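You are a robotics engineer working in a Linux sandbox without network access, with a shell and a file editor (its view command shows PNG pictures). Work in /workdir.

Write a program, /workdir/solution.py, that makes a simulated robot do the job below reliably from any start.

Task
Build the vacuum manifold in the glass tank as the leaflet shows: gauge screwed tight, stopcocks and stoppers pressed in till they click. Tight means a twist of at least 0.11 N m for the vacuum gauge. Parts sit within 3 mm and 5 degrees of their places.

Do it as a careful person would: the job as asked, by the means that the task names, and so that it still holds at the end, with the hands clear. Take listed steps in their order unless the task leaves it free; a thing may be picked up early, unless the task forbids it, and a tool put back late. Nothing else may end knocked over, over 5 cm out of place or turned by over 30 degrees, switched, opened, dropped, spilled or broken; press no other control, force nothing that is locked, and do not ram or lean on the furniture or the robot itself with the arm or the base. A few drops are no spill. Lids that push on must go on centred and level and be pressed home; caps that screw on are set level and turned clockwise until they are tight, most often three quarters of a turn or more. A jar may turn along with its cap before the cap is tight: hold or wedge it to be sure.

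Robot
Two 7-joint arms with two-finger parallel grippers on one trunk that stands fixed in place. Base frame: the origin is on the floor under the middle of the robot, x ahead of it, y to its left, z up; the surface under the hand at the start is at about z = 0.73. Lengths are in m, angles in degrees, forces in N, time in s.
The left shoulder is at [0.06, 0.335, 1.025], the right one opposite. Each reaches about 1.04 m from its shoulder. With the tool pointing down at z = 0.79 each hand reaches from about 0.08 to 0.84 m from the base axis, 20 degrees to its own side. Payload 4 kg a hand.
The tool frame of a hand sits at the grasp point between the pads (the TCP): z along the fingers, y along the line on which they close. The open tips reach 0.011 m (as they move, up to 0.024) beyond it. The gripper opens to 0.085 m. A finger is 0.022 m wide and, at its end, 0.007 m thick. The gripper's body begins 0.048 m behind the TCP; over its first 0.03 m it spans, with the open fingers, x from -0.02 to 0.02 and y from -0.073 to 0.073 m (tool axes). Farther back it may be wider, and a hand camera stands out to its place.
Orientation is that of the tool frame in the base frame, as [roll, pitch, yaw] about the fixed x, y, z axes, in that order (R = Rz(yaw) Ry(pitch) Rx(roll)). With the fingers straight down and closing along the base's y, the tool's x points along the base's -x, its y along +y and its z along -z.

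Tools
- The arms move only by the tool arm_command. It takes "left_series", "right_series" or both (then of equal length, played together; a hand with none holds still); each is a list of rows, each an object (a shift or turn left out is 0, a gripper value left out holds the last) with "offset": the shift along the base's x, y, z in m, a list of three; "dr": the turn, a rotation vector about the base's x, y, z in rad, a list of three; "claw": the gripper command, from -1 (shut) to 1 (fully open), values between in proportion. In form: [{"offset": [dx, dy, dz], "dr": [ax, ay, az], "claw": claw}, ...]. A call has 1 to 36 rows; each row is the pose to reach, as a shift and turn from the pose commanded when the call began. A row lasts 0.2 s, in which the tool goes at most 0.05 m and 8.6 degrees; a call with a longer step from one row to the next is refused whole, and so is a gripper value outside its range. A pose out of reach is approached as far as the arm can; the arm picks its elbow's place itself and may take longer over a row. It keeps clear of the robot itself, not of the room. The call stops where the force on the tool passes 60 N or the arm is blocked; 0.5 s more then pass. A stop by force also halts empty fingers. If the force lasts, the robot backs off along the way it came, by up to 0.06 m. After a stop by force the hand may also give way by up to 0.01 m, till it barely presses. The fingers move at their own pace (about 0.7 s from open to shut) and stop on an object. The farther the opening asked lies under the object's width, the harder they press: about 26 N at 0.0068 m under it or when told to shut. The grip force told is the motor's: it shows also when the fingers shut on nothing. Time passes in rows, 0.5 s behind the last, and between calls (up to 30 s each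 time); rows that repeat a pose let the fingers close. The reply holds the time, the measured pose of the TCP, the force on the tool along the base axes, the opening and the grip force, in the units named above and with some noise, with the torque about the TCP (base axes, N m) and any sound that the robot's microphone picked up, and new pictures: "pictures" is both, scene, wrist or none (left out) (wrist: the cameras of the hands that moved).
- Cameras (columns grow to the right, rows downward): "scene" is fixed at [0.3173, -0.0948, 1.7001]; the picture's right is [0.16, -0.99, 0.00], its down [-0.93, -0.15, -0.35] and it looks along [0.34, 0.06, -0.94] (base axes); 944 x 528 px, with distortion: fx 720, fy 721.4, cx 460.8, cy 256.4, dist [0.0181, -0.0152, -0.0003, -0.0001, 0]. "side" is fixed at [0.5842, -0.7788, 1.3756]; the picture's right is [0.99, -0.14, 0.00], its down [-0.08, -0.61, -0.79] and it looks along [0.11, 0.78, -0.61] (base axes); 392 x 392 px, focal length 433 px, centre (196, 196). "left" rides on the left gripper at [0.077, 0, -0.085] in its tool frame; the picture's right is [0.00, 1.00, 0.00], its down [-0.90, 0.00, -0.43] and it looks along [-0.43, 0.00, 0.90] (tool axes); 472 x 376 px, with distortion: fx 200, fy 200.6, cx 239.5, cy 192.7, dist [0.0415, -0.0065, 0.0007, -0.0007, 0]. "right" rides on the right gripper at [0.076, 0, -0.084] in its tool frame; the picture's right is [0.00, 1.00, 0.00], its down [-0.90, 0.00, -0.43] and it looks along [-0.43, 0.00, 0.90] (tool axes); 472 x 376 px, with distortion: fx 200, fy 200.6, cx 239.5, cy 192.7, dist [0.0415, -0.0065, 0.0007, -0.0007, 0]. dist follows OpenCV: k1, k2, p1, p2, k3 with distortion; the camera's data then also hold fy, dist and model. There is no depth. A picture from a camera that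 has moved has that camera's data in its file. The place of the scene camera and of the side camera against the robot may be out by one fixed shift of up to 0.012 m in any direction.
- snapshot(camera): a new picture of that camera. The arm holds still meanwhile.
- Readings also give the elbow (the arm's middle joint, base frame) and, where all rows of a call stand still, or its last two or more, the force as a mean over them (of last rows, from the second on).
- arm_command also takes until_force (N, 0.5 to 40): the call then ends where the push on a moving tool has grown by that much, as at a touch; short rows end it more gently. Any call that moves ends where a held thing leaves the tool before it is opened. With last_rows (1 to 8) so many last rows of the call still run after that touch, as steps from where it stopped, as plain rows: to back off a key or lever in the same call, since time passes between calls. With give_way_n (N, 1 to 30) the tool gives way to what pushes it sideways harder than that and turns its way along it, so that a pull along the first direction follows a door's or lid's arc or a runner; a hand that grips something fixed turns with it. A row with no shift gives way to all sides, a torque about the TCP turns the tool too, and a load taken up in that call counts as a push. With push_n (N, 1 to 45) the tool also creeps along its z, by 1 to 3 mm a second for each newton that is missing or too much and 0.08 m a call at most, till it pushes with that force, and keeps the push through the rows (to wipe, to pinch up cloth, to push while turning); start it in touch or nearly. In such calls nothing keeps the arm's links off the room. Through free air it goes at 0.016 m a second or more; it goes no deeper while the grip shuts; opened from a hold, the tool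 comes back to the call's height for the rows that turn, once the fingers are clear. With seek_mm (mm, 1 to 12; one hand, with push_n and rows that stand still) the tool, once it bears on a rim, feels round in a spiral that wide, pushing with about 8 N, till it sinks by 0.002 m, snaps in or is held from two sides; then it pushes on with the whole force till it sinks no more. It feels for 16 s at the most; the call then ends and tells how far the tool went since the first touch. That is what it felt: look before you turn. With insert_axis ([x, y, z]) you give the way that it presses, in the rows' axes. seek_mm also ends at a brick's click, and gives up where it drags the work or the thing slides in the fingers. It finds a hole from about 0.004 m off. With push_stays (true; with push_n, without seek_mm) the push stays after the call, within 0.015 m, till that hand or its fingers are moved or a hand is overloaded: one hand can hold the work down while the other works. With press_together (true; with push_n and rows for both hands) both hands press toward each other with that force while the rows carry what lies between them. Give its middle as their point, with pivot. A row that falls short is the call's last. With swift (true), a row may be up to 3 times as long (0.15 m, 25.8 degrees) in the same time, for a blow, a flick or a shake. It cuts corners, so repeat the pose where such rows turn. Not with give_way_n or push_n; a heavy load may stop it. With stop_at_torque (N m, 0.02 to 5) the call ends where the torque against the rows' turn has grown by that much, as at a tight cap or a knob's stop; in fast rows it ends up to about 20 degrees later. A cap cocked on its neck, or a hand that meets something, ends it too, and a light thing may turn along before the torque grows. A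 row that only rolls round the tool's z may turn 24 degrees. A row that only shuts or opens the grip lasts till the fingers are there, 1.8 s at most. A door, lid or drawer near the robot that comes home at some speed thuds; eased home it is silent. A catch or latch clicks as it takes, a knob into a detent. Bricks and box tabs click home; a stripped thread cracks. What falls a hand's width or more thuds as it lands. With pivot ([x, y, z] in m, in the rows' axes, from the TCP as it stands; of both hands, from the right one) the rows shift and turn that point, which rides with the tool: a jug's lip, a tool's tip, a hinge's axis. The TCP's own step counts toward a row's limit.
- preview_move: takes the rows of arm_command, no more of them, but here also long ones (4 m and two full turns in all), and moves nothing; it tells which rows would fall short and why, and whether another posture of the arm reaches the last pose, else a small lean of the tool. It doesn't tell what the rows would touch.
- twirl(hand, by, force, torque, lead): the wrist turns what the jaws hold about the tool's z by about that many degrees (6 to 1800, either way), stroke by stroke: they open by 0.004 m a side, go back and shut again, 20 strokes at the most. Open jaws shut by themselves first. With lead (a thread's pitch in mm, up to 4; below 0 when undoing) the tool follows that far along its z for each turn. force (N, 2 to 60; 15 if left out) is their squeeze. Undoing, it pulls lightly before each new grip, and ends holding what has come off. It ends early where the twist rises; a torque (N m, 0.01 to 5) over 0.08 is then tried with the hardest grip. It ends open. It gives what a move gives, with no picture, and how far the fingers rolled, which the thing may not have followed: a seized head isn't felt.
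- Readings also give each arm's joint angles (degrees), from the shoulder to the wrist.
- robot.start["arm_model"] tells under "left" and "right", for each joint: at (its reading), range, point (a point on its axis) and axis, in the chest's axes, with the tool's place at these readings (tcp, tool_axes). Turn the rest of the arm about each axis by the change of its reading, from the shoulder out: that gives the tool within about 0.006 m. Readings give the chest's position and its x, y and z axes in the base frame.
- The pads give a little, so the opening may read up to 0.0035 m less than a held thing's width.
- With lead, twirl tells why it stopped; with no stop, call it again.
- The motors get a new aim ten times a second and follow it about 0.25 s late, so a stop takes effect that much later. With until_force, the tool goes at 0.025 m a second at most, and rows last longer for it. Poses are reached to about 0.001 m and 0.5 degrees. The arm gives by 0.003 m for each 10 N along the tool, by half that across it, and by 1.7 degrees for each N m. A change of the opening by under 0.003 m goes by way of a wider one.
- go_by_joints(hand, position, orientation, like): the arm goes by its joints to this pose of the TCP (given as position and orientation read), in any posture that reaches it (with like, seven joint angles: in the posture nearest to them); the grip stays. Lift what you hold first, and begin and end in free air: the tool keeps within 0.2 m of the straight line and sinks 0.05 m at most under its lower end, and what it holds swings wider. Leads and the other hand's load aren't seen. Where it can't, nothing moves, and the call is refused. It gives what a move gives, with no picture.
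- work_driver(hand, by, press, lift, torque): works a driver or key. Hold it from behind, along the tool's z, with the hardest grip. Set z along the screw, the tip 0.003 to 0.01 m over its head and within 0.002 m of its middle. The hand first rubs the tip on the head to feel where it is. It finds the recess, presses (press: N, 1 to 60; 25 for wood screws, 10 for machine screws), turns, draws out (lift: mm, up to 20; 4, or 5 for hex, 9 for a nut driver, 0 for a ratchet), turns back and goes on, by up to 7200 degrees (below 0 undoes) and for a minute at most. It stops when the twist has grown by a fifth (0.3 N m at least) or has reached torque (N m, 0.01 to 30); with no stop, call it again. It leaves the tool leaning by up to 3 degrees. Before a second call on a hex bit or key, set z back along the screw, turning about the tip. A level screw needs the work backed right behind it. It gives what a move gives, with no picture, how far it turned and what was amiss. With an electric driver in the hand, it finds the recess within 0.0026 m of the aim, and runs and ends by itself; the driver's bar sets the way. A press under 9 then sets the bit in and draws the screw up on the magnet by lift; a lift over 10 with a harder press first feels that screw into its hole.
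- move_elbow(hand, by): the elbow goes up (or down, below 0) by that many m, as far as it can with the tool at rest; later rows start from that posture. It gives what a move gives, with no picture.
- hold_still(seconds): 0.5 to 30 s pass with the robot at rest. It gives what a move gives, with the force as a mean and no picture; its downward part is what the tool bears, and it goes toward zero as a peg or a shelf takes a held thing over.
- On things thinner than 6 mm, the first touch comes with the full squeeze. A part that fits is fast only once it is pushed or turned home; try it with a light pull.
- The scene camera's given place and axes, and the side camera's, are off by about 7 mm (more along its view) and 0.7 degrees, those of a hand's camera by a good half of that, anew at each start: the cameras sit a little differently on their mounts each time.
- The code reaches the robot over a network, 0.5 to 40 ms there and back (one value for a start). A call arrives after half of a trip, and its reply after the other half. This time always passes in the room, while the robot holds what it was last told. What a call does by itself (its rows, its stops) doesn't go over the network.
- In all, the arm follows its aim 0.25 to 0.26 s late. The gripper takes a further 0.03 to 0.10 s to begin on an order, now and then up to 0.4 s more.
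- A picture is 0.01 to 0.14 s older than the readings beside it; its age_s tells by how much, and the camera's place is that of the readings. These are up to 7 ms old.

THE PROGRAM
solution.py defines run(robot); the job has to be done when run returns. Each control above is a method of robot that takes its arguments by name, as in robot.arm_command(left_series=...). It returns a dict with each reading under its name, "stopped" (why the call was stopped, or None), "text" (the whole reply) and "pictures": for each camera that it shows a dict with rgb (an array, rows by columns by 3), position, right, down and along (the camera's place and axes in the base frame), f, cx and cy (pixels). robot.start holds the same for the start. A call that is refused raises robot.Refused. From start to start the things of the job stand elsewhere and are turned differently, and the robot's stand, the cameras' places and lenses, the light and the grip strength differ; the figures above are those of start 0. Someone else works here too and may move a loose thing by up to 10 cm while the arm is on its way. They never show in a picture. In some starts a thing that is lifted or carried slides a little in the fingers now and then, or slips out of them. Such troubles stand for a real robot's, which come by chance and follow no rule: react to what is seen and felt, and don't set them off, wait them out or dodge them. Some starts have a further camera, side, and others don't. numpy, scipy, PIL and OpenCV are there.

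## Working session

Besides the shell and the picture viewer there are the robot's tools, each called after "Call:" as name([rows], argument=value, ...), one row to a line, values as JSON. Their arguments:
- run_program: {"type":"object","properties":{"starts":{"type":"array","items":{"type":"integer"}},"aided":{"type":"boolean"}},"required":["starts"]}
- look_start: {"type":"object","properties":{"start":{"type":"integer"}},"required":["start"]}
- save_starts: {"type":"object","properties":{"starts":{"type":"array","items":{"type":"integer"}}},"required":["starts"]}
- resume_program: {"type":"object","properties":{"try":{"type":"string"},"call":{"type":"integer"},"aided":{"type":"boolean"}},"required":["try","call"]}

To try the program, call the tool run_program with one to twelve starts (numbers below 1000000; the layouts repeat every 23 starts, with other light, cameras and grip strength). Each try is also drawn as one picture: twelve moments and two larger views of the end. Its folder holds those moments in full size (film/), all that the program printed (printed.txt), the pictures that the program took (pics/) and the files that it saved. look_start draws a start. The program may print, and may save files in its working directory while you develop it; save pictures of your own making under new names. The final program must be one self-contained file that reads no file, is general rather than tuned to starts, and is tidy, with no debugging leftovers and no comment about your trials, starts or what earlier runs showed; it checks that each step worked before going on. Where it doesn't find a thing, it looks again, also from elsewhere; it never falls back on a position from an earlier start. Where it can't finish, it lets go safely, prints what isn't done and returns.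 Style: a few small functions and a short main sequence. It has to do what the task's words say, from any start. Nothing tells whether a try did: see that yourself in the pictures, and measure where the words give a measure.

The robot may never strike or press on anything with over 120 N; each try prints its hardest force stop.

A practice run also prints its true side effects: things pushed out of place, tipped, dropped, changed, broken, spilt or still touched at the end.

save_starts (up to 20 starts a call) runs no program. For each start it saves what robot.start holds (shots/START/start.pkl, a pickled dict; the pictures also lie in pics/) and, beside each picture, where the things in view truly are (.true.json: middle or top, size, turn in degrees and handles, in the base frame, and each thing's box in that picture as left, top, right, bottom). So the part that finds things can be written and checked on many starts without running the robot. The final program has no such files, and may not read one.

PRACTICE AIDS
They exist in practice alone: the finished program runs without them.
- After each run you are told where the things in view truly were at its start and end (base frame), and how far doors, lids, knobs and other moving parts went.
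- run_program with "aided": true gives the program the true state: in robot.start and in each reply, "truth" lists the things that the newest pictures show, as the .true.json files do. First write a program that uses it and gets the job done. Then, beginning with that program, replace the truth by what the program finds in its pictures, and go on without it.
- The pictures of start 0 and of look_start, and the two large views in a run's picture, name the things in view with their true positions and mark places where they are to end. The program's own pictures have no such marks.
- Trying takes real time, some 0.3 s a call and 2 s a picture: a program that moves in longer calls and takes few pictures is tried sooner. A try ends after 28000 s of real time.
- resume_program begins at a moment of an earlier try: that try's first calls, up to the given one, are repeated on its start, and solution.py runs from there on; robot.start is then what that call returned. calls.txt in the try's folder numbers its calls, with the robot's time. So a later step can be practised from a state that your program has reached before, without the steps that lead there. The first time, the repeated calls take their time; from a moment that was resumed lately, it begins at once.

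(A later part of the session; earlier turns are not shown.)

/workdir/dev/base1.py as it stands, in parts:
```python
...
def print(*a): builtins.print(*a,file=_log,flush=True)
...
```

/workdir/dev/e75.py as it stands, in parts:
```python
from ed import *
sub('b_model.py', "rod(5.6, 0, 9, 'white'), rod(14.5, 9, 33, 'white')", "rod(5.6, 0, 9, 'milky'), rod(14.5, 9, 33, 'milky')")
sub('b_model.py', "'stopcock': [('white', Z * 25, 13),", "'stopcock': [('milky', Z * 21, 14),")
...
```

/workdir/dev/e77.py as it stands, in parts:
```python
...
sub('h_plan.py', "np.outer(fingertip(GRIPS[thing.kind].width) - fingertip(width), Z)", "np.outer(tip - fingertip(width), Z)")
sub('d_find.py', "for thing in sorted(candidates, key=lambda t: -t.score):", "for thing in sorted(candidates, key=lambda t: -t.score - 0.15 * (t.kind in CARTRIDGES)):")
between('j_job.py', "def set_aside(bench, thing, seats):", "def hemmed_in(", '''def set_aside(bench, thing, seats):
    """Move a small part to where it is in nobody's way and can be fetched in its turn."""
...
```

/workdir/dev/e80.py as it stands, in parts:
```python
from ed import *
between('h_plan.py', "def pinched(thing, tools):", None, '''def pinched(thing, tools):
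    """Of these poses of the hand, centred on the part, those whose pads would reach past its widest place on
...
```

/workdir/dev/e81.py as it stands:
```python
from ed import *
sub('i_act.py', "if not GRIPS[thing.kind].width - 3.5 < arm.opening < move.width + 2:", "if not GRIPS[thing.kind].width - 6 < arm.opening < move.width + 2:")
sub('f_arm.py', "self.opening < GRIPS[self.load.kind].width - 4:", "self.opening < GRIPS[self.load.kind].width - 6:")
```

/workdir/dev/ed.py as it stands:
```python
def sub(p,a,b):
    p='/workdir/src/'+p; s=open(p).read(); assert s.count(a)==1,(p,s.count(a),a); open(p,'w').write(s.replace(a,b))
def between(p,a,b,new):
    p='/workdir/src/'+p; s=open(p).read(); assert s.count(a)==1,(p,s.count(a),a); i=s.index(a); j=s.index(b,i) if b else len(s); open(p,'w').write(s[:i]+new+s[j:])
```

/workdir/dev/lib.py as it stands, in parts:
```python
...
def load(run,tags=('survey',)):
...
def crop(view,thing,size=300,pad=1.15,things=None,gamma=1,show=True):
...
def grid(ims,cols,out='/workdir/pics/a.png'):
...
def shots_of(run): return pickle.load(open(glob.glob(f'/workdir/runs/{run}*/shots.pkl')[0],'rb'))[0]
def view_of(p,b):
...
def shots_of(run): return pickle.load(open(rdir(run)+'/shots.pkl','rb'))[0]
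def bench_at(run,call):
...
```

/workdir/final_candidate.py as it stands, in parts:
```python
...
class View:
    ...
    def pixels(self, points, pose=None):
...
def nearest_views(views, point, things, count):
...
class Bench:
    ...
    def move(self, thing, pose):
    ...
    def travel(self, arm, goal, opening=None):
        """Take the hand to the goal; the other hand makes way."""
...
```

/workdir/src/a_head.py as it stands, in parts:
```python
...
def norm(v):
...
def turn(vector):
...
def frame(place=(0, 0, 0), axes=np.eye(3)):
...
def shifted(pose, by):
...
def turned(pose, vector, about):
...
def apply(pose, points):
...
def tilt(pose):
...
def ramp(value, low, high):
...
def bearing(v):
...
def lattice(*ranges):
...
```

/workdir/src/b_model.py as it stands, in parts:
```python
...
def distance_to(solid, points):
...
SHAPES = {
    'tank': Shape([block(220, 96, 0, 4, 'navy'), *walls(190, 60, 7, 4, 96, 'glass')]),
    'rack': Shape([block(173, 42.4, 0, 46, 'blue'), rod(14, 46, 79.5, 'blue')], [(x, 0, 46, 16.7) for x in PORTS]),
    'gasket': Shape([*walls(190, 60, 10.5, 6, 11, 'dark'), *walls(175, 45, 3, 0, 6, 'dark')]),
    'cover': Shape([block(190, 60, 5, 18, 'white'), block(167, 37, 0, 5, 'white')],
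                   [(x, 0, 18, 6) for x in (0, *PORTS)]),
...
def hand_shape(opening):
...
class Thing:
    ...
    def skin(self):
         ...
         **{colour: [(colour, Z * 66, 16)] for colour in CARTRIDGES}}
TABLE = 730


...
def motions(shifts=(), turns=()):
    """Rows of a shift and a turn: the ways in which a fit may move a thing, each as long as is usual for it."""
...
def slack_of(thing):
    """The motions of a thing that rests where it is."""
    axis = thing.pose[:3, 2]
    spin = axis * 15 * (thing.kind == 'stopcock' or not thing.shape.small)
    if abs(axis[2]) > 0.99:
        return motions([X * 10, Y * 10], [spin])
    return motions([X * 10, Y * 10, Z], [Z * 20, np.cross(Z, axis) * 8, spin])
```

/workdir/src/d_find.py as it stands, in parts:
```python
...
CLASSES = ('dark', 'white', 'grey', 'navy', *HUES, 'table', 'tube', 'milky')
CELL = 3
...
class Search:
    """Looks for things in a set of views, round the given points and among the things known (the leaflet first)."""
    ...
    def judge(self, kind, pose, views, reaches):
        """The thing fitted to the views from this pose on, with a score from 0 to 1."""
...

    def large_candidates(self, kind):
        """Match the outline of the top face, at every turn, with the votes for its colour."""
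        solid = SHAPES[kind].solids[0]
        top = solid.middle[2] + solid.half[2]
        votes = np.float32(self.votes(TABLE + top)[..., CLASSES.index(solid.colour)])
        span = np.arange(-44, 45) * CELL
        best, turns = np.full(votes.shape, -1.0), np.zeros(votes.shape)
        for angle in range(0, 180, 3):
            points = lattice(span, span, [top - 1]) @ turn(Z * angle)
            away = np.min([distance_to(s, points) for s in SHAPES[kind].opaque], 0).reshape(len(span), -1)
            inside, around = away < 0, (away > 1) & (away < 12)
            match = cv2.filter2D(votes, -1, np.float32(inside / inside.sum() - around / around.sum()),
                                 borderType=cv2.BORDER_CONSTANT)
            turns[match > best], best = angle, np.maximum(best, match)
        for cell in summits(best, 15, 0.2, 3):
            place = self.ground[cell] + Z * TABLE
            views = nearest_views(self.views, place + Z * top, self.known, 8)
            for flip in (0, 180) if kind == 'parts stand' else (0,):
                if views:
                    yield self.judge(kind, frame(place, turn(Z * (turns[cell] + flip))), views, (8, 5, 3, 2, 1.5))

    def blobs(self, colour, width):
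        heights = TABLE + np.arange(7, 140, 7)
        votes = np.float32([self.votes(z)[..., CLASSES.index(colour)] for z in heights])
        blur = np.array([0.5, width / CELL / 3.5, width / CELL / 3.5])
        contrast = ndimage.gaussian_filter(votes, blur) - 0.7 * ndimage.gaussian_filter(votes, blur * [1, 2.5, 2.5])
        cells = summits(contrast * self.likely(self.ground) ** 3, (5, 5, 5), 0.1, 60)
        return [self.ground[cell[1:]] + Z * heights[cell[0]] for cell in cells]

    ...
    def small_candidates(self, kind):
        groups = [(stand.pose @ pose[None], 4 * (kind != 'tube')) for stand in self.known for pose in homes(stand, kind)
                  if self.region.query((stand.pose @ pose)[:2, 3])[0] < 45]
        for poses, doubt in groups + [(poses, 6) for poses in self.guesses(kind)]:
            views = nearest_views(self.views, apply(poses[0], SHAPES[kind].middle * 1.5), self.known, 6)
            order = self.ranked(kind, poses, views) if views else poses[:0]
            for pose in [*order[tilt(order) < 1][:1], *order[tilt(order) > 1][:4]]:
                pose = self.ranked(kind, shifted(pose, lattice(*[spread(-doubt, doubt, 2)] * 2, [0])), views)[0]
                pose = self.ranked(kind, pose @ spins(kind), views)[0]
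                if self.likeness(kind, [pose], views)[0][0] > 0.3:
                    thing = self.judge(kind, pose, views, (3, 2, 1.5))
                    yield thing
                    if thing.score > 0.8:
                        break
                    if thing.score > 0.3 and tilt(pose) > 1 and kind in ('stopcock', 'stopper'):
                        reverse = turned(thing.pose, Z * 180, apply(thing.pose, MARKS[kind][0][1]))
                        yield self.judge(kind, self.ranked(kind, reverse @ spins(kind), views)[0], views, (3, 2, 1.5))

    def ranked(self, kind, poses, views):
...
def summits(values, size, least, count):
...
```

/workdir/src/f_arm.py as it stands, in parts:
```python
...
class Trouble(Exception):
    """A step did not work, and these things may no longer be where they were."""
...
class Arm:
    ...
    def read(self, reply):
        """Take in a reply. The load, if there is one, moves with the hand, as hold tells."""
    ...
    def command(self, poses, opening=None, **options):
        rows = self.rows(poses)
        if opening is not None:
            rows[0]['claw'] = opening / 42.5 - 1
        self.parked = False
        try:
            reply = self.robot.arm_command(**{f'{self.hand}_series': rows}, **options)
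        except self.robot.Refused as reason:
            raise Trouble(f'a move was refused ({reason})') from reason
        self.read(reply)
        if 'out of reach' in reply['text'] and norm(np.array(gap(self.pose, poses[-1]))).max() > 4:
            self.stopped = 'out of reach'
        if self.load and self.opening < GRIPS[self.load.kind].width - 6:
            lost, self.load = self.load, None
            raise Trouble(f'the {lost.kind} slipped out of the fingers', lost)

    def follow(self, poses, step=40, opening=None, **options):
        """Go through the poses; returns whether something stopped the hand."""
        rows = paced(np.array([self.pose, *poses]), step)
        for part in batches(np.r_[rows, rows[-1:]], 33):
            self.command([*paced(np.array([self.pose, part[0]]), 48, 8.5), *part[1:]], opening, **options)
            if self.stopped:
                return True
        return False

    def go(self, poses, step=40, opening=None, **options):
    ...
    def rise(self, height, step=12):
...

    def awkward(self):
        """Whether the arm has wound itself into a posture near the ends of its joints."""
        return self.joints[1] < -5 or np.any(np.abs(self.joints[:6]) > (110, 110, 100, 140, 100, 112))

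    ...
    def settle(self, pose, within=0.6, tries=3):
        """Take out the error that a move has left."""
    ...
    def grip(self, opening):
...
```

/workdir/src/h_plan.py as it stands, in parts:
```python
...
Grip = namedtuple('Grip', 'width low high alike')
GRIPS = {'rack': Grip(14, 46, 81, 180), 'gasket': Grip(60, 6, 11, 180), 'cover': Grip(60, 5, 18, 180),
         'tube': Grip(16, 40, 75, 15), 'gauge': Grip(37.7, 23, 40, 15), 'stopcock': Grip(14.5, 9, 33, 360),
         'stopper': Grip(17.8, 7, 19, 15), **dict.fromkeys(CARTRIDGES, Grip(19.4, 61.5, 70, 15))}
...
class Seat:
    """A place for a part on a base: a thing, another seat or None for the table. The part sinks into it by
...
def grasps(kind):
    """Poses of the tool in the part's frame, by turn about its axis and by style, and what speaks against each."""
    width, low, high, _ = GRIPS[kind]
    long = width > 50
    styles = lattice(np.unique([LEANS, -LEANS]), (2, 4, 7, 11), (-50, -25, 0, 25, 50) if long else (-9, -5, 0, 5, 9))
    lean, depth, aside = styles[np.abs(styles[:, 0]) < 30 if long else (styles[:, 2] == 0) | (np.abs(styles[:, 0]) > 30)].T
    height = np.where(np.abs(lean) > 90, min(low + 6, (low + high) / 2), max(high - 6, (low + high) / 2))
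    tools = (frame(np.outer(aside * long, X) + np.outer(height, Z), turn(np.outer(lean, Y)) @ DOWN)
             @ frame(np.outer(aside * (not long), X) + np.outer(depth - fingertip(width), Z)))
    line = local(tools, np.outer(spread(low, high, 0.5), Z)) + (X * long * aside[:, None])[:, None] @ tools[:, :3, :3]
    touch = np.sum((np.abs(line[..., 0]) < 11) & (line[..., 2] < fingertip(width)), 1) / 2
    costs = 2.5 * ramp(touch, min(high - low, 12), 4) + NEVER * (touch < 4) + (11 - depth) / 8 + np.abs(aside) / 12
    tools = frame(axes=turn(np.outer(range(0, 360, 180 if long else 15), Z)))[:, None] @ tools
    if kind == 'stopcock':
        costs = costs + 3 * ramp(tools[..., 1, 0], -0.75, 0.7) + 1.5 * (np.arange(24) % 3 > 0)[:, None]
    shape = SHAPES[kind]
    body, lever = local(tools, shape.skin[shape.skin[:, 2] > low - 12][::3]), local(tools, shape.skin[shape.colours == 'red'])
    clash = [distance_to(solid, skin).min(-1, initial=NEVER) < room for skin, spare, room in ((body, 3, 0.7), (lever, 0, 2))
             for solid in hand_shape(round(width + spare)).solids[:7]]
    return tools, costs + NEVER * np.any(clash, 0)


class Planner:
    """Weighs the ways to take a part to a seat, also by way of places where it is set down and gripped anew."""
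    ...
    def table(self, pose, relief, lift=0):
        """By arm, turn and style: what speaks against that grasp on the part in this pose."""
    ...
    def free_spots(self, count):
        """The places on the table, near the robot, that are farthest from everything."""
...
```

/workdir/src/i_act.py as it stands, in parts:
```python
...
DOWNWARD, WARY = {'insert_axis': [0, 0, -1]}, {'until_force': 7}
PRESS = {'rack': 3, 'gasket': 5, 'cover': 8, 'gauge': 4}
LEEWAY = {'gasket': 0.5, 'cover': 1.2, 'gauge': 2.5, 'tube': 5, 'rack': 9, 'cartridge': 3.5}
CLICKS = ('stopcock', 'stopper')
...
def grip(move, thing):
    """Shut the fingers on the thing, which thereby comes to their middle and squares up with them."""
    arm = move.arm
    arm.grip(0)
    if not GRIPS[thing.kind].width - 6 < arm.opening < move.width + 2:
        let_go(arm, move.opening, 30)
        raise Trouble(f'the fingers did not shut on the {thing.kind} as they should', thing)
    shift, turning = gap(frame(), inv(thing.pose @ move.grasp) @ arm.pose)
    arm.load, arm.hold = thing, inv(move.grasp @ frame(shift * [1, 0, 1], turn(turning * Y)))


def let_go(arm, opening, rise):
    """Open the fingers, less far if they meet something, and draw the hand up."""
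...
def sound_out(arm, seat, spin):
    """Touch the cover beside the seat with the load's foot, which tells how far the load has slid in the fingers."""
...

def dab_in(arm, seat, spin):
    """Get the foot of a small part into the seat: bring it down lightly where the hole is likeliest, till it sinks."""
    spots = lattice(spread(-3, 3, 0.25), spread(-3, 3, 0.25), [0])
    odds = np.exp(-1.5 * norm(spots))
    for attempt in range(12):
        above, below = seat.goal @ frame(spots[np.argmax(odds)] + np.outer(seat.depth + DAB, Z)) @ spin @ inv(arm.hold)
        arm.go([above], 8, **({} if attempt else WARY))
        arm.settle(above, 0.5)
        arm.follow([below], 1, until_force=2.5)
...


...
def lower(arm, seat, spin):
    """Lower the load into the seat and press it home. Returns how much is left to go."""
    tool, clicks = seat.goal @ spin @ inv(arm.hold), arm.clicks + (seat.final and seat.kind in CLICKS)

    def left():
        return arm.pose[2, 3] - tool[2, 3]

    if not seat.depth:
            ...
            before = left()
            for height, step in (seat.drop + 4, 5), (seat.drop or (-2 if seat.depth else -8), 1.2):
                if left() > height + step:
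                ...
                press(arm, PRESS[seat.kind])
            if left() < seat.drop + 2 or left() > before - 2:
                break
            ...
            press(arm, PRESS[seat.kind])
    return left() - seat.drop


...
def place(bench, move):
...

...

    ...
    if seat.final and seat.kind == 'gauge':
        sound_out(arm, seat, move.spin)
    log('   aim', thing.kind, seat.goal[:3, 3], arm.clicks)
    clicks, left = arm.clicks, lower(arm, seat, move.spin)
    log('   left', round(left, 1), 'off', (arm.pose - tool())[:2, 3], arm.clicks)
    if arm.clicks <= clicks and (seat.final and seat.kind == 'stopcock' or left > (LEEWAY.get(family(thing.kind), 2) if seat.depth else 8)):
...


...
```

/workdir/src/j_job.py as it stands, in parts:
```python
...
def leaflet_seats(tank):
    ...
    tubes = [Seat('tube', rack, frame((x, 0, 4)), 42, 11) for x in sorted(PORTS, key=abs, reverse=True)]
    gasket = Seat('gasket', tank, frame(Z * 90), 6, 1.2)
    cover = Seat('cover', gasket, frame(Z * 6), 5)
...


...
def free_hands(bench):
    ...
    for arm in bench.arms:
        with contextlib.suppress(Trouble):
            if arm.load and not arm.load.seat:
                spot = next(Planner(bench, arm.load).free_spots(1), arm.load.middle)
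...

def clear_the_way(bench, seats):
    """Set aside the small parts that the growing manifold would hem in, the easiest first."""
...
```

View /workdir/pics/a.png

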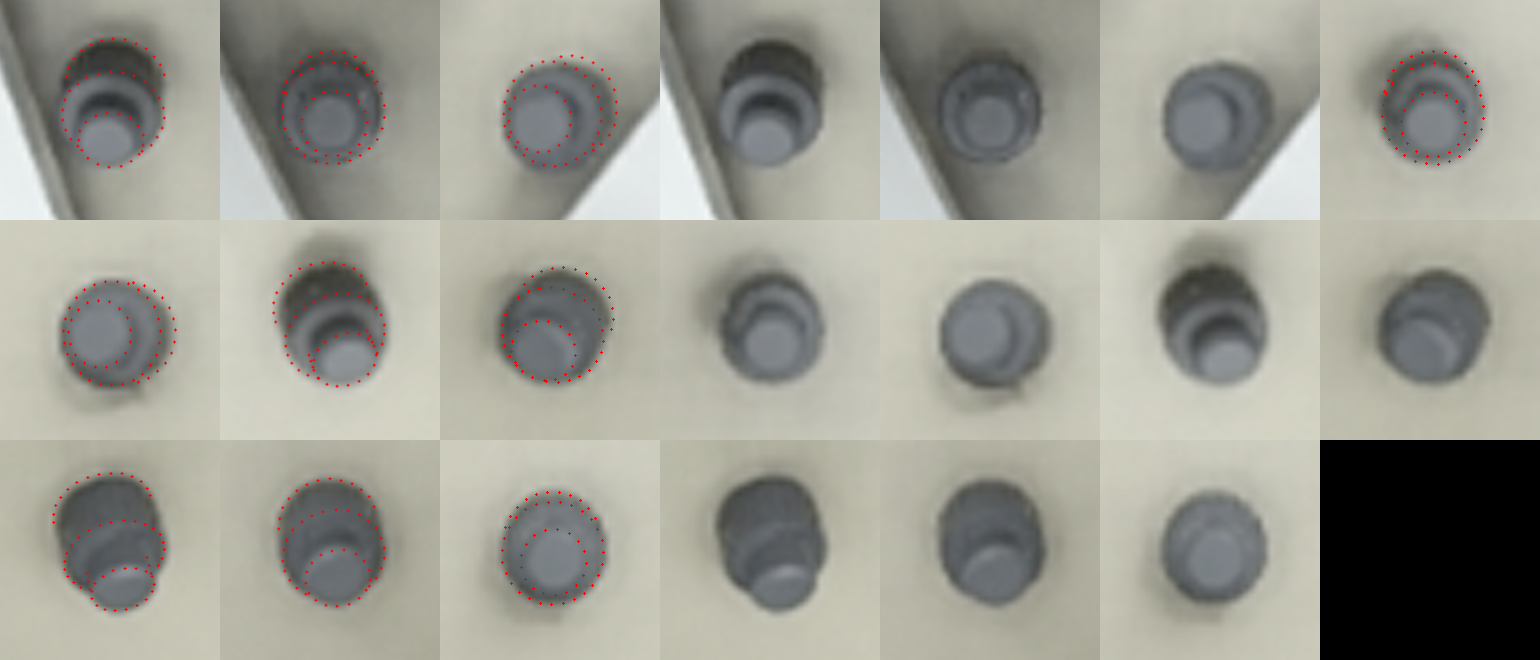

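```bash
cd /workdir; cat > /tmp/e4.py <<'E'
exec(open('/workdir/dev/ed.py').read())
# --- fallen large parts
between('d_find.py',"    def large_candidates(self, kind):","    def blobs(",'''    def outline_matches(self, kind, lift):
        """Level poses, so high over the table, whose top face best matches the votes for its colour, with views of it."""
        solid = SHAPES[kind].solids[0]
        top = solid.middle[2] + solid.half[2]
        votes = np.float32(self.votes(TABLE + lift + top)[..., CLASSES.index(solid.colour)])
        span = np.arange(-44, 45) * CELL
        best, turns = np.full(votes.shape, -1.0), np.zeros(votes.shape)
        for angle in range(0, 180, 3):
            points = lattice(span, span, [top - 1]) @ turn(Z * angle)
            away = np.min([distance_to(s, points) for s in SHAPES[kind].opaque], 0).reshape(len(span), -1)
            inside, around = away < 0, (away > 1) & (away < 12)
            match = cv2.filter2D(votes, -1, np.float32(inside / inside.sum() - around / around.sum()),
                                 borderType=cv2.BORDER_CONSTANT)
            turns[match > best], best = angle, np.maximum(best, match)
        for cell in summits(best, 15, 0.2, 3):
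            pose = frame(self.ground[cell] + Z * (TABLE + lift), turn(Z * turns[cell]))
            views = nearest_views(self.views, apply(pose, Z * top), self.known, 8)
            if views:
                yield best[cell], pose, views

    def tumbled(self, kind, pose, views):
        """The pose near this one, at any height and slant, whose colours agree best with the views."""
        random, poses, middle = np.random.default_rng(0), pose[None], frame(SHAPES[kind].middle)
        for scale in (1, 0.7, 0.5, 0.35, 0.2):
            steps = random.normal(size=(2, 300, 3)) * scale * np.array([[(8, 8, 10)], [(15, 10, 5)]])
            tries = poses[random.integers(len(poses), size=300)] @ middle @ frame(steps[0], turn(steps[1])) @ inv(middle)
            sunken = np.maximum(TABLE - apply(tries, SHAPES[kind].patches)[..., 2].min(1), 0)
            poses = self.ranked(kind, np.r_[poses, shifted(tries, np.outer(sunken, Z))], views)[:8]
        return poses[0]

    def large_candidates(self, kind):
        """The thing standing on the table; if it does not show so and may have fallen, also lying in any other way."""
        reaches, score = (8, 5, 3, 2, 1.5), 0
        for _, pose, views in self.outline_matches(kind, 0):
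            for flip in (0, 180) if kind == 'parts stand' else (0,):
                thing = self.judge(kind, pose @ frame(axes=turn(Z * flip)), views, reaches)
                score = max(score, thing.score)
                yield thing
        if score < 0.65 and kind in ROLLS:
            matches = [match for lift in (0, 14, 28, 48, 72, 96) for match in self.outline_matches(kind, lift)]
            for _, pose, views in sorted(matches, key=lambda match: -match[0])[:2]:
                for roll in ROLLS[kind]:
                    rolled = pose @ turned(frame(), X * roll, SHAPES[kind].solids[0].middle)
                    yield self.judge(kind, self.tumbled(kind, rolled, views), views, reaches[1:])

''')
sub('d_find.py',"for pose in [*order[tilt(order) < 1][:1], *order[tilt(order) > 1][:4]]:",
"lying = np.abs(tilt(order) - 90) < 89\n            for pose in [*order[tilt(order) < 1][:1], *order[tilt(order) > 179][:1], *order[lying][:4]]:")
sub('d_find.py',"if thing.score > 0.3 and tilt(pose) > 1 and kind","if thing.score > 0.3 and 1 < tilt(pose) < 179 and kind")
sub('b_model.py',"TABLE = 730\n","ROLLS = {'rack': (0, 90, -90), 'gasket': (0, 180), 'cover': (0, 180)}\nTABLE = 730\n")
sub('b_model.py',"""    if abs(axis[2]) > 0.99:
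""","""    if not thing.shape.small and tilt(thing.pose) > 0.01:
        return motions([X * 10, Y * 10, Z * 4], [X * 5, Y * 5, Z * 15])
    if abs(axis[2]) > 0.99:
""")
# --- shifted load
between('f_arm.py',"            lost, self.load = self.load, None","    def follow(",'''            lost, self.load = self.load, None
            if self.opening > 3:
                self.unload()
            raise Trouble(f'the {lost.kind} slipped in the fingers', lost)

''')
sub('f_arm.py',"""    def awkward(self):""",'''    def unload(self):
        """Lower what the fingers hold till it touches something, and let go of it."""
        self.load = None
        self.follow([shifted(self.pose, Z * min(TABLE + 27 - self.pose[2, 3], 0))], 4, until_force=3)
        self.grip(min(self.opening + 20, 85))
        self.rise(60)

    def awkward(self):''')
between('j_job.py',"        with contextlib.suppress(Trouble):\n            if arm.load and not arm.load.seat:","def clear_the_way",'''        if arm.load and arm.load.seat:
            let_go(arm, arm.opening + 15, 45)
        elif arm.load:
            with contextlib.suppress(Trouble):
                spot = next(Planner(bench, arm.load).free_spots(1), arm.load.middle)
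                bench.travel(arm, shifted(arm.pose, spot - arm.load.middle + Z * 100))
                arm.unload()


''')
sub('i_act.py',"if not GRIPS[thing.kind].width - 6 < arm.opening < move.width + 2:","if not GRIPS[thing.kind].width - 4.5 < arm.opening < move.width + 2:")
# --- deep grasp on the gasket
sub('h_plan.py',"'gasket': Grip(60, 6, 11, 180)","'gasket': Grip(60, 6, 11.6, 180)")
sub('h_plan.py',"+ (11 - depth) / 8 + np.abs(aside) / 12\n","+ (11 - depth) / 8 + np.abs(aside) / 12\n    costs += 6 * long * ramp(depth + high - height, 9, 5)\n")
sub('j_job.py',"Seat('gasket', tank, frame(Z * 90), 6, 1.2)","Seat('gasket', tank, frame(Z * 90), 6, 6)")
sub('i_act.py',"'gasket': 0.5, 'cover': 1.2","'gasket': 1.7, 'cover': 1.2")
sub('i_act.py',"def dab_in(",'''def shorten_grip(move):
    """Rest the gasket askew on the tank's rim and grip it anew with the very tips, which then clear the rim."""
    arm, gasket = move.arm, move.arm.load
    rest = move.seat.goal @ frame(Z * move.seat.depth, turn(Z * 12)) @ move.spin
    above, below = shifted(rest @ inv(arm.hold), np.outer((6, -6), Z))
    arm.go([above], 8, **WARY)
    arm.follow([below], 1, until_force=2.5)
    arm.load, gasket.pose = None, shifted(rest, (arm.pose - above)[:3, 3] * [1, 1, 0])
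    arm.grip(move.width + 10)
    tool = shifted(arm.pose, Z * (rest[2, 3] + 6.5 - apply(arm.pose, hand_shape(move.width).skin)[:, 2].min()))
    arm.go([tool], 3)
    arm.settle(tool)
    grip(move._replace(grasp=inv(gasket.pose) @ tool), gasket)
    arm.rise(5)


def dab_in(''')
sub('i_act.py',"""        sound_out(arm, seat, move.spin)
""","""        sound_out(arm, seat, move.spin)
    if seat.final and seat.kind == 'gasket':
        shorten_grip(move)
""")
sub('i_act.py',"""    def left():
        return arm.pose[2, 3] - tool[2, 3]
""","""    drop = seat.drop * (seat.kind != 'gasket')

    def left():
        return arm.pose[2, 3] - tool[2, 3]
""")
sub('i_act.py',"seat.kind in CLICKS)\n\n    drop =","seat.kind in CLICKS)\n    drop =")
sub('i_act.py',"for height, step in (seat.drop + 4, 5), (seat.drop or (-2","for height, step in (drop + 4, 5), (drop or (-2")
sub('i_act.py',"if left() < seat.drop + 2 or","if left() < drop + 2 or")
sub('i_act.py',"    return left() - seat.drop\n","    return left() - drop\n")
E
python3 /tmp/e4.py; cat > dev/t84.py <<'E'
exec(open('/workdir/dev/lib.py').read())
ims=[]
for run,ck,ids,kind in (('041_start42',338,range(86,96),'gasket'),('041_start55',173,range(40,50),'gasket'),('041_start53',379,range(104,114),'gasket'),('040_start11',475,range(107,117),'rack')):
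    S=shots_of(run); b,seats=bench_at(run,ck)
    if run=='041_start53': ids=[i for i,p in enumerate(S) if p['call']>379][:10]
    T=[t for p in S[ids[0]:] for t in p['state'].get('truth',[]) if kind in t['name']][0]; c=np.array(T['centre'])*1000
    V=[view_of(S[i],b) for i in ids]; known=[t for t in b.things if t.kind!=kind]
    t0=time.time(); s=Search(V,c+lattice([-110,110],[-110,110],[0]),known); C=list(s.large_candidates(kind))
    print(run,T,round(time.time()-t0,1),len(SHAPES[kind].patches))
    for t in C: print('   ',t.middle-c,round(tilt(t.pose),1),round(bearing(t.pose[:3,0])),round(t.score,2),round(t.skin[:,2].min(),1),round(t.skin[:,2].max(),1))
    best=max(C,key=lambda t:t.score); ims+=[crop(v,best,380,1.1,gamma=0.7) for v in nearest_views(V,best.middle,known,4)]
grid(ims,4)
E
python3 dev/t84.py
```

```text
041_start42 {'name': 'tank gasket', 'centre': [0.549, -0.014, 0.745], 'size': [0.19, 0.06, 0.011], 'yaw': 98.0, 'tilt': 174, 'foot_top_z': [0.73, 0.76]} 4.5 300
    [ 0.55 -3.27 -9.5 ] 0.0 98 0.31 730.0 741.0
    [49.16 46.19 -9.5 ] 0.0 93 0.07 730.0 741.0
    [ 0.14 -0.02 -4.49] 3.1 98 0.4 730.2 751.3
    [47.12  7.16  5.02] 163.3 98 0.17 728.0 769.4
    [45.7   8.45  5.36] 22.3 99 0.13 729.1 775.1
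    [105.03  40.25  -0.28] 173.8 89 0.3 729.9 758.4
041_start55 {'name': 'tank gasket', 'centre': [0.603, 0.09, 0.746], 'size': [0.19, 0.06, 0.011], 'yaw': -120.0, 'tilt': 7, 'foot_top_z': [0.729, 0.764]} 4.3 300
    [  1.46  -0.3  -10.5 ] 0.0 59 0.39 730.0 741.0
    [-41.35  24.31 -10.5 ] 0.0 59 0.09 730.0 741.0
    [-0.33  0.26 -0.03] 7.4 60 0.69 729.3 764.0
    [ 31.35 -13.18  15.36] 122.0 62 0.14 731.3 788.2
    [-0.33  0.26 -0.03] 7.4 60 0.69 729.3 764.0
    [33.16 -8.36 15.01] 121.1 62 0.14 728.1 790.8
041_start53 {'name': 'tank gasket', 'centre': [0.634, 0.178, 0.759], 'size': [0.19, 0.06, 0.011], 'yaw': 32.0, 'tilt': 167, 'foot_top_z': [0.733, 0.786]} 2.8 300Traceback (most recent call last):
  File "/workdir/dev/t84.py", line 11, in <module>
    best=max(C,key=lambda t:t.score); ims+=[crop(v,best,380,1.1,gamma=0.7) for v in nearest_views(V,best.middle,known,4)]
ValueError: max() iterable argument is empty
```

```bash
cd /workdir; cat > /tmp/e5.py <<'E'
exec(open('/workdir/dev/ed.py').read())
sub('d_find.py',"X * roll, SHAPES[kind].solids[0].middle)","X * roll, SHAPES[kind].solids[0].middle * Z)")
E
python3 /tmp/e5.py; sed -i "s/if p\['call'\]>379\]\[:10\]/if p['call']>379][:30]/" dev/t84.py; python3 dev/t84.py; sed -n '/^def backdrop/,/^class Search/p' src/d_find.py
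```

```text
041_start42 {'name': 'tank gasket', 'centre': [0.549, -0.014, 0.745], 'size': [0.19, 0.06, 0.011], 'yaw': 98.0, 'tilt': 174, 'foot_top_z': [0.73, 0.76]} 4.7 300
    [ 0.55 -3.27 -9.5 ] 0.0 98 0.31 730.0 741.0
    [49.16 46.19 -9.5 ] 0.0 93 0.07 730.0 741.0
    [ 0.14 -0.02 -4.49] 3.1 98 0.4 730.2 751.3
    [ 0.02  0.08 -0.67] 174.4 98 0.63 729.3 758.6
    [45.7   8.45  5.36] 22.3 99 0.13 729.1 775.1
    [48.28 18.3   1.94] 169.1 94 0.13 735.8 756.7
041_start55 {'name': 'tank gasket', 'centre': [0.603, 0.09, 0.746], 'size': [0.19, 0.06, 0.011], 'yaw': -120.0, 'tilt': 7, 'foot_top_z': [0.729, 0.764]} 4.7 300
    [  1.46  -0.3  -10.5 ] 0.0 59 0.39 730.0 741.0
    [-41.35  24.31 -10.5 ] 0.0 59 0.09 730.0 741.0
    [-0.33  0.26 -0.03] 7.4 60 0.69 729.3 764.0
    [-0.29  0.17  0.68] 172.2 60 0.37 728.4 763.6
    [-0.33  0.26 -0.03] 7.4 60 0.69 729.3 764.0
    [-0.19  0.31  0.7 ] 172.5 60 0.38 728.9 763.1
041_start53 {'name': 'tank gasket', 'centre': [0.634, 0.178, 0.759], 'size': [0.19, 0.06, 0.011], 'yaw': 32.0, 'tilt': 167, 'foot_top_z': [0.733, 0.786]} 4.2 300
def backdrop(view, things):
    """For each pixel, the height at which its ray meets one of the things (infinite on the hand), and its
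    classes of colour, of which those that this thing explains count for little."""
    rows, columns = view.valid.shape
    rays = view.rays(lattice(np.arange(0.5, rows, 2), np.arange(0.5, columns, 2))[:, ::-1])
    far, explained = np.full(len(rays), 1e4), np.zeros((len(rays), len(CLASSES)), np.uint8)
    for thing in things:
        near = np.flatnonzero(norm(np.cross(rays, thing.middle - view.eye)) < thing.shape.radius)
        for solid, hit in zip(thing.shape.opaque, thing.hits(view.eye, rays[near], thing.shape.opaque)):
            first = near[hit < far[near]]
            far[first] = hit[hit < far[near]]
            explained[first] = np.isin(CLASSES, (*CLASSES[:4], 'tube') if thing.kind == 'leaflet' else solid.colour)
        tubes = thing.hits(view.eye, rays[near], [solid for solid in thing.shape.solids if solid.colour == 'tube'])
        explained[near[(tubes < far[near]).any(0)], 1:3] = 1
        points = local(thing.pose, view.eye + rays[near] * far[near, None])
        for hole in thing.shape.holes:
            explained[near[norm(points - hole[:3]) < hole[3] / 2 + 1], CLASSES.index('dark')] = 1
    heights = np.float32(np.where(far < 1e4, view.eye[2] + rays[:, 2] * far, 0))
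    heights, explained = (cv2.resize(cv2.dilate(a.reshape((rows + 1) // 2, (columns + 1) // 2, -1), np.ones((2, 2))),
                                     (columns, rows), interpolation=cv2.INTER_NEAREST) for a in (heights, explained))
    classes = np.minimum(view.classes, 255 - 165 * explained)
    classes[..., -1] = np.maximum(classes[..., 1], classes[..., 2] * 0.75)
    return np.where(view.valid, heights, 1e4), classes


class Search:Traceback (most recent call last):
  File "/workdir/dev/t84.py", line 11, in <module>
    best=max(C,key=lambda t:t.score); ims+=[crop(v,best,380,1.1,gamma=0.7) for v in nearest_views(V,best.middle,known,4)]
ValueError: max() iterable argument is empty
```

```bash
cd /workdir; cat > dev/t85.py <<'E'
exec(open('/workdir/dev/lib.py').read())
run='041_start53'; S=shots_of(run); b,seats=bench_at(run,379); c=np.array([634,178,759.])
ids=[i for i,p in enumerate(S) if p['call']>379][:30]; print(ids[0],len(S))
V=[view_of(S[i],b) for i in ids]; known=[t for t in b.things if t.kind!='gasket']
s=Search(V,c+lattice([-110,110],[-110,110],[0]),known)
print([ (t.kind,t.middle) for t in known if norm(t.middle-c)>400])
ims=[cv2.resize(cv2.cvtColor(np.uint8(255*np.float32(s.votes(730+l+11)[...,CLASSES.index('dark')])),cv2.COLOR_GRAY2BGR),(376,376)) for l in (0,14,28,48)]
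V=sorted(V,key=lambda v:norm(v.pixels(c)-[236,140])+norm(v.eye-c))[:2]
for v in V: ims+=[cv2.resize(v.rgb[...,::-1],(376,376)),cv2.resize(cv2.cvtColor(s.backdrops[v][1][...,CLASSES.index('dark')],cv2.COLOR_GRAY2BGR),(376,376))]
grid(ims,4)
E
python3 dev/t85.py; sed -n '/^def nearest_views/,/^def /p' src/*.py;  sed -n '/^def classify/,/^def /p' src/*.py
```

```text
101 137
[('stopcock', array([ 454.89, -203.93,  746.5 ])), ('stopper', array([ 823.72, -261.9 ,  739.3 ])), ('stopper', array([ 788.48, -218.13,  739.3 ]))]
def nearest_views(views, point, things, count):
    return sorted((v for v in views if v.shows(point[None], things)[0]), key=lambda v: norm(v.eye - point))[:count]


def refine(views, things):
def classify(view, usual):
    """For each pixel, how well it suits each of CLASSES."""
    tone = tones(view.smooth)
    light, yellow, green = np.moveaxis(tone - np.float32(table_tone(tone[view.valid][::5], usual)), -1, 0)
    strength, hue = np.hypot(yellow + 0.13, green + 0.04), np.degrees(np.arctan2(green + 0.04, yellow + 0.13))
    plain = ramp(strength, 0.45, 0.3)
    layers = [plain * ramp(np.clip(-1.5 * yellow, 0, 0.3) - light, 0.42, 0.62),
              plain * ramp(light - yellow, 0.25, 0.42),
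              plain * ramp(yellow, -0.06, -0.14) * ramp(np.abs(light), 0.5, 0.3),
              ramp(yellow, -0.14, -0.24) * ramp(light, -0.05, -0.2) * ramp(strength, 0.8, 0.6)]
    for middle, width, least in HUES.values():
        layers.append(ramp(strength, least * 0.6, least) * ramp(np.abs((hue - middle + 180) % 360 - 180), width * 1.5, width * 0.7))
    layers.append(ramp(np.abs(yellow - 0.03), 0.13, 0.08) * ramp(np.abs(green), 0.06, 0.04) * ramp(light, -0.7, -0.5))
    layers += [np.maximum(layers[1], layers[2] * share) for share in (1, 0.75)]
    view.classes = np.uint8(np.stack(layers, -1) * 255)


def backdrop(view, things):
```

View /workdir/pics/a.png

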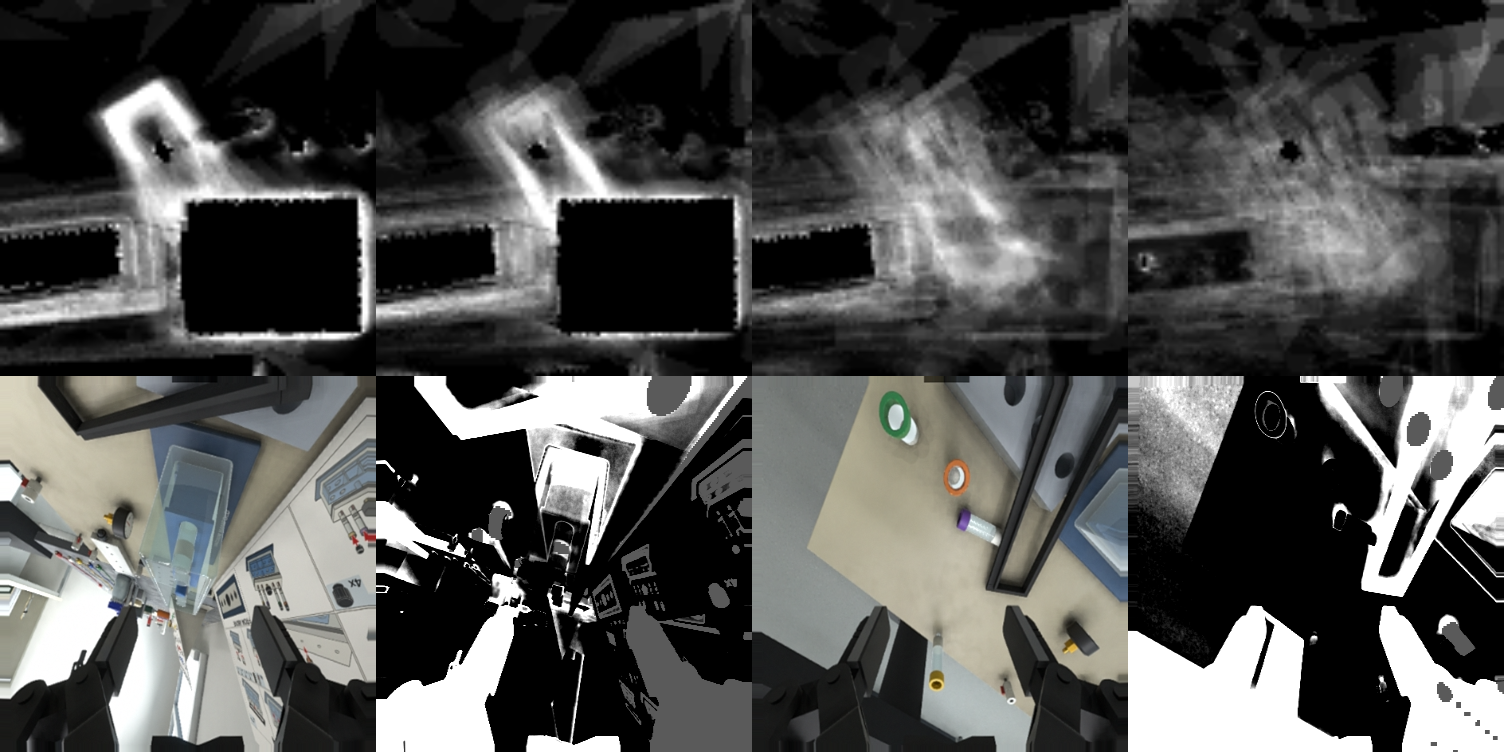

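```bash
cd /workdir; cat > /tmp/e6.py <<'E'
exec(open('/workdir/dev/ed.py').read())
sub('d_find.py','''    def outline_matches(self, kind, lift):
        """Level poses, so high over the table, whose top face best matches the votes for its colour, with views of it."""''',
'''    def outline_matches(self, kind, lifts):
        """Level poses whose top face best matches the votes for its colour at any of these heights over the table."""''')
sub('d_find.py',"votes = np.float32(self.votes(TABLE + lift + top)[..., CLASSES.index(solid.colour)])",
"votes = np.float32([self.votes(TABLE + lift + top)[..., CLASSES.index(solid.colour)] for lift in lifts]).max(0)")
sub('d_find.py',"self.ground[cell] + Z * (TABLE + lift), turn","self.ground[cell] + Z * (TABLE + np.mean(lifts)), turn")
sub('d_find.py',"self.outline_matches(kind, 0):","self.outline_matches(kind, [0]):")
sub('d_find.py',"[match for lift in (0, 14, 28, 48, 72, 96) for match in self.outline_matches(kind, lift)]",
"[match for low in (0, 21, 49, 77) for match in self.outline_matches(kind, range(low, low + 29, 7))]")
sub('d_find.py',"key=lambda match: -match[0])[:2]","key=lambda match: -match[0])[:3]")
E
python3 /tmp/e6.py; python3 dev/t84.py
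```

```text
041_start42 {'name': 'tank gasket', 'centre': [0.549, -0.014, 0.745], 'size': [0.19, 0.06, 0.011], 'yaw': 98.0, 'tilt': 174, 'foot_top_z': [0.73, 0.76]} 4.4 300
    [ 0.55 -3.27 -9.5 ] 0.0 98 0.31 730.0 741.0
    [49.16 46.19 -9.5 ] 0.0 93 0.07 730.0 741.0
    [ 0.16 -0.12 -3.74] 3.1 98 0.4 730.9 752.0
    [ 0.02  0.07 -0.67] 174.4 98 0.63 729.3 758.6
    [46.34 14.48  1.28] 19.5 97 0.12 724.3 771.5
    [49.03 23.25  3.69] 170.3 95 0.1 734.7 761.1
041_start55 {'name': 'tank gasket', 'centre': [0.603, 0.09, 0.746], 'size': [0.19, 0.06, 0.011], 'yaw': -120.0, 'tilt': 7, 'foot_top_z': [0.729, 0.764]} 4.7 300
    [  1.46  -0.3  -10.5 ] 0.0 59 0.39 730.0 741.0
    [-41.35  24.31 -10.5 ] 0.0 59 0.09 730.0 741.0
    [-0.33  0.26 -0.03] 7.4 60 0.69 729.3 764.0
    [-0.28  0.18  0.69] 172.3 60 0.38 728.5 763.5
    [-27.24  21.79  14.73] 69.9 63 0.14 731.7 791.8
    [-42.5   24.3    8.75] 172.1 60 0.15 737.1 770.9
    [ 88.76 -72.39   9.95] 78.4 76 0.21 725.2 787.9
    [ 57.98 -58.24   7.55] 173.9 68 0.31 742.0 764.1
041_start53 {'name': 'tank gasket', 'centre': [0.634, 0.178, 0.759], 'size': [0.19, 0.06, 0.011], 'yaw': 32.0, 'tilt': 167, 'foot_top_z': [0.733, 0.786]} 4.1 300
    [ 3.61  1.77 -3.2 ] 13.9 32 0.3 729.6 784.4
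    [-0.52 -0.33 -0.58] 167.5 32 0.68 732.0 783.1
040_start11 {'name': 'collecting rack', 'centre': [0.664, 0.151, 0.76], 'size': [0.173, 0.043, 0.081], 'yaw': -167.0, 'tilt': 116, 'foot_top_z': [0.715, 0.805]} 4.2 300
    [-9.26 35.92  9.75] 0.0 14 0.14 730.0 809.5
    [77.9  21.33  9.75] 0.0 143 0.12 730.0 809.5
    [-77.67  -8.16   9.75] 0.0 58 0.07 730.0 809.5
    [-3.26  6.65 19.51] 28.7 12 0.22 726.8 817.6
    [ 0.89  0.26 -0.8 ] 115.7 13 0.43 730.4 802.5
    [-2.75 28.04 -5.75] 109.6 12 0.16 726.7 793.1
    [ 0.62  4.18 20.95] 43.7 12 0.15 730.7 814.4
    [ 0.56 -0.11 -0.72] 115.0 13 0.42 731.3 801.5
    [-3.62 35.64  3.06] 90.8 12 0.18 733.8 792.8
    [-20.9   -1.91  25.82] 7.4 64 0.1 741.6 826.1
    [-1.75 11.2  -3.39] 82.4 68 0.1 729.4 779.4
    [-27.66  26.89   6.19] 76.8 32 0.13 727.2 797.5
```

```bash
cd /workdir; wc -l src/*.py; ls runs | tail -5; cat dev/build.sh; cat dev/res.sh; cat dev/final.py
```

```text
    94 src/a_head.py
   281 src/b_model.py
   202 src/c_view.py
   261 src/d_find.py
    91 src/e_room.py
   214 src/f_arm.py
   224 src/g_look.py
   202 src/h_plan.py
   277 src/i_act.py
   230 src/j_job.py
  2076 total
041_start51
041_start53
041_start55
041_start67
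042_start55
#!/bin/bash
cd /workdir; cat src/[a-y]_*.py dev/debug.py dev/$1.py > solution.py; python3 -m py_compile solution.py && wc -l solution.py
#!/bin/bash
# res.sh RUN CALL: build for resuming
d=/workdir/runs/$1; [ -d $d ] || d=$(ls -d /workdir/runs/$1* | head -1)
cd /workdir; bash dev/build.sh ${3:-m2}; sed -i "s#^RESUME = None#RESUME = '$d/ck_$2.gz'#" solution.py; grep "^RESUME" solution.py
"""Tidy build: src without the log lines."""
import glob, re, ast
text = ''.join(open(f).read() for f in sorted(glob.glob('/workdir/src/[a-y]_*.py')))
lines = [l for l in text.split('\n') if not re.match(r'\s*(if .*: )?log\(', l)]
text = '\n'.join(lines)
assert 'tdiff' not in text and not re.search(r'(?<![\w.])log\(', text)
ast.parse(text)
open('/workdir/final_candidate.py', 'w').write(text)
print(len(lines), 'lines; longest', max(map(len, lines)), '; over 125:', sum(len(l) > 125 for l in lines))
```

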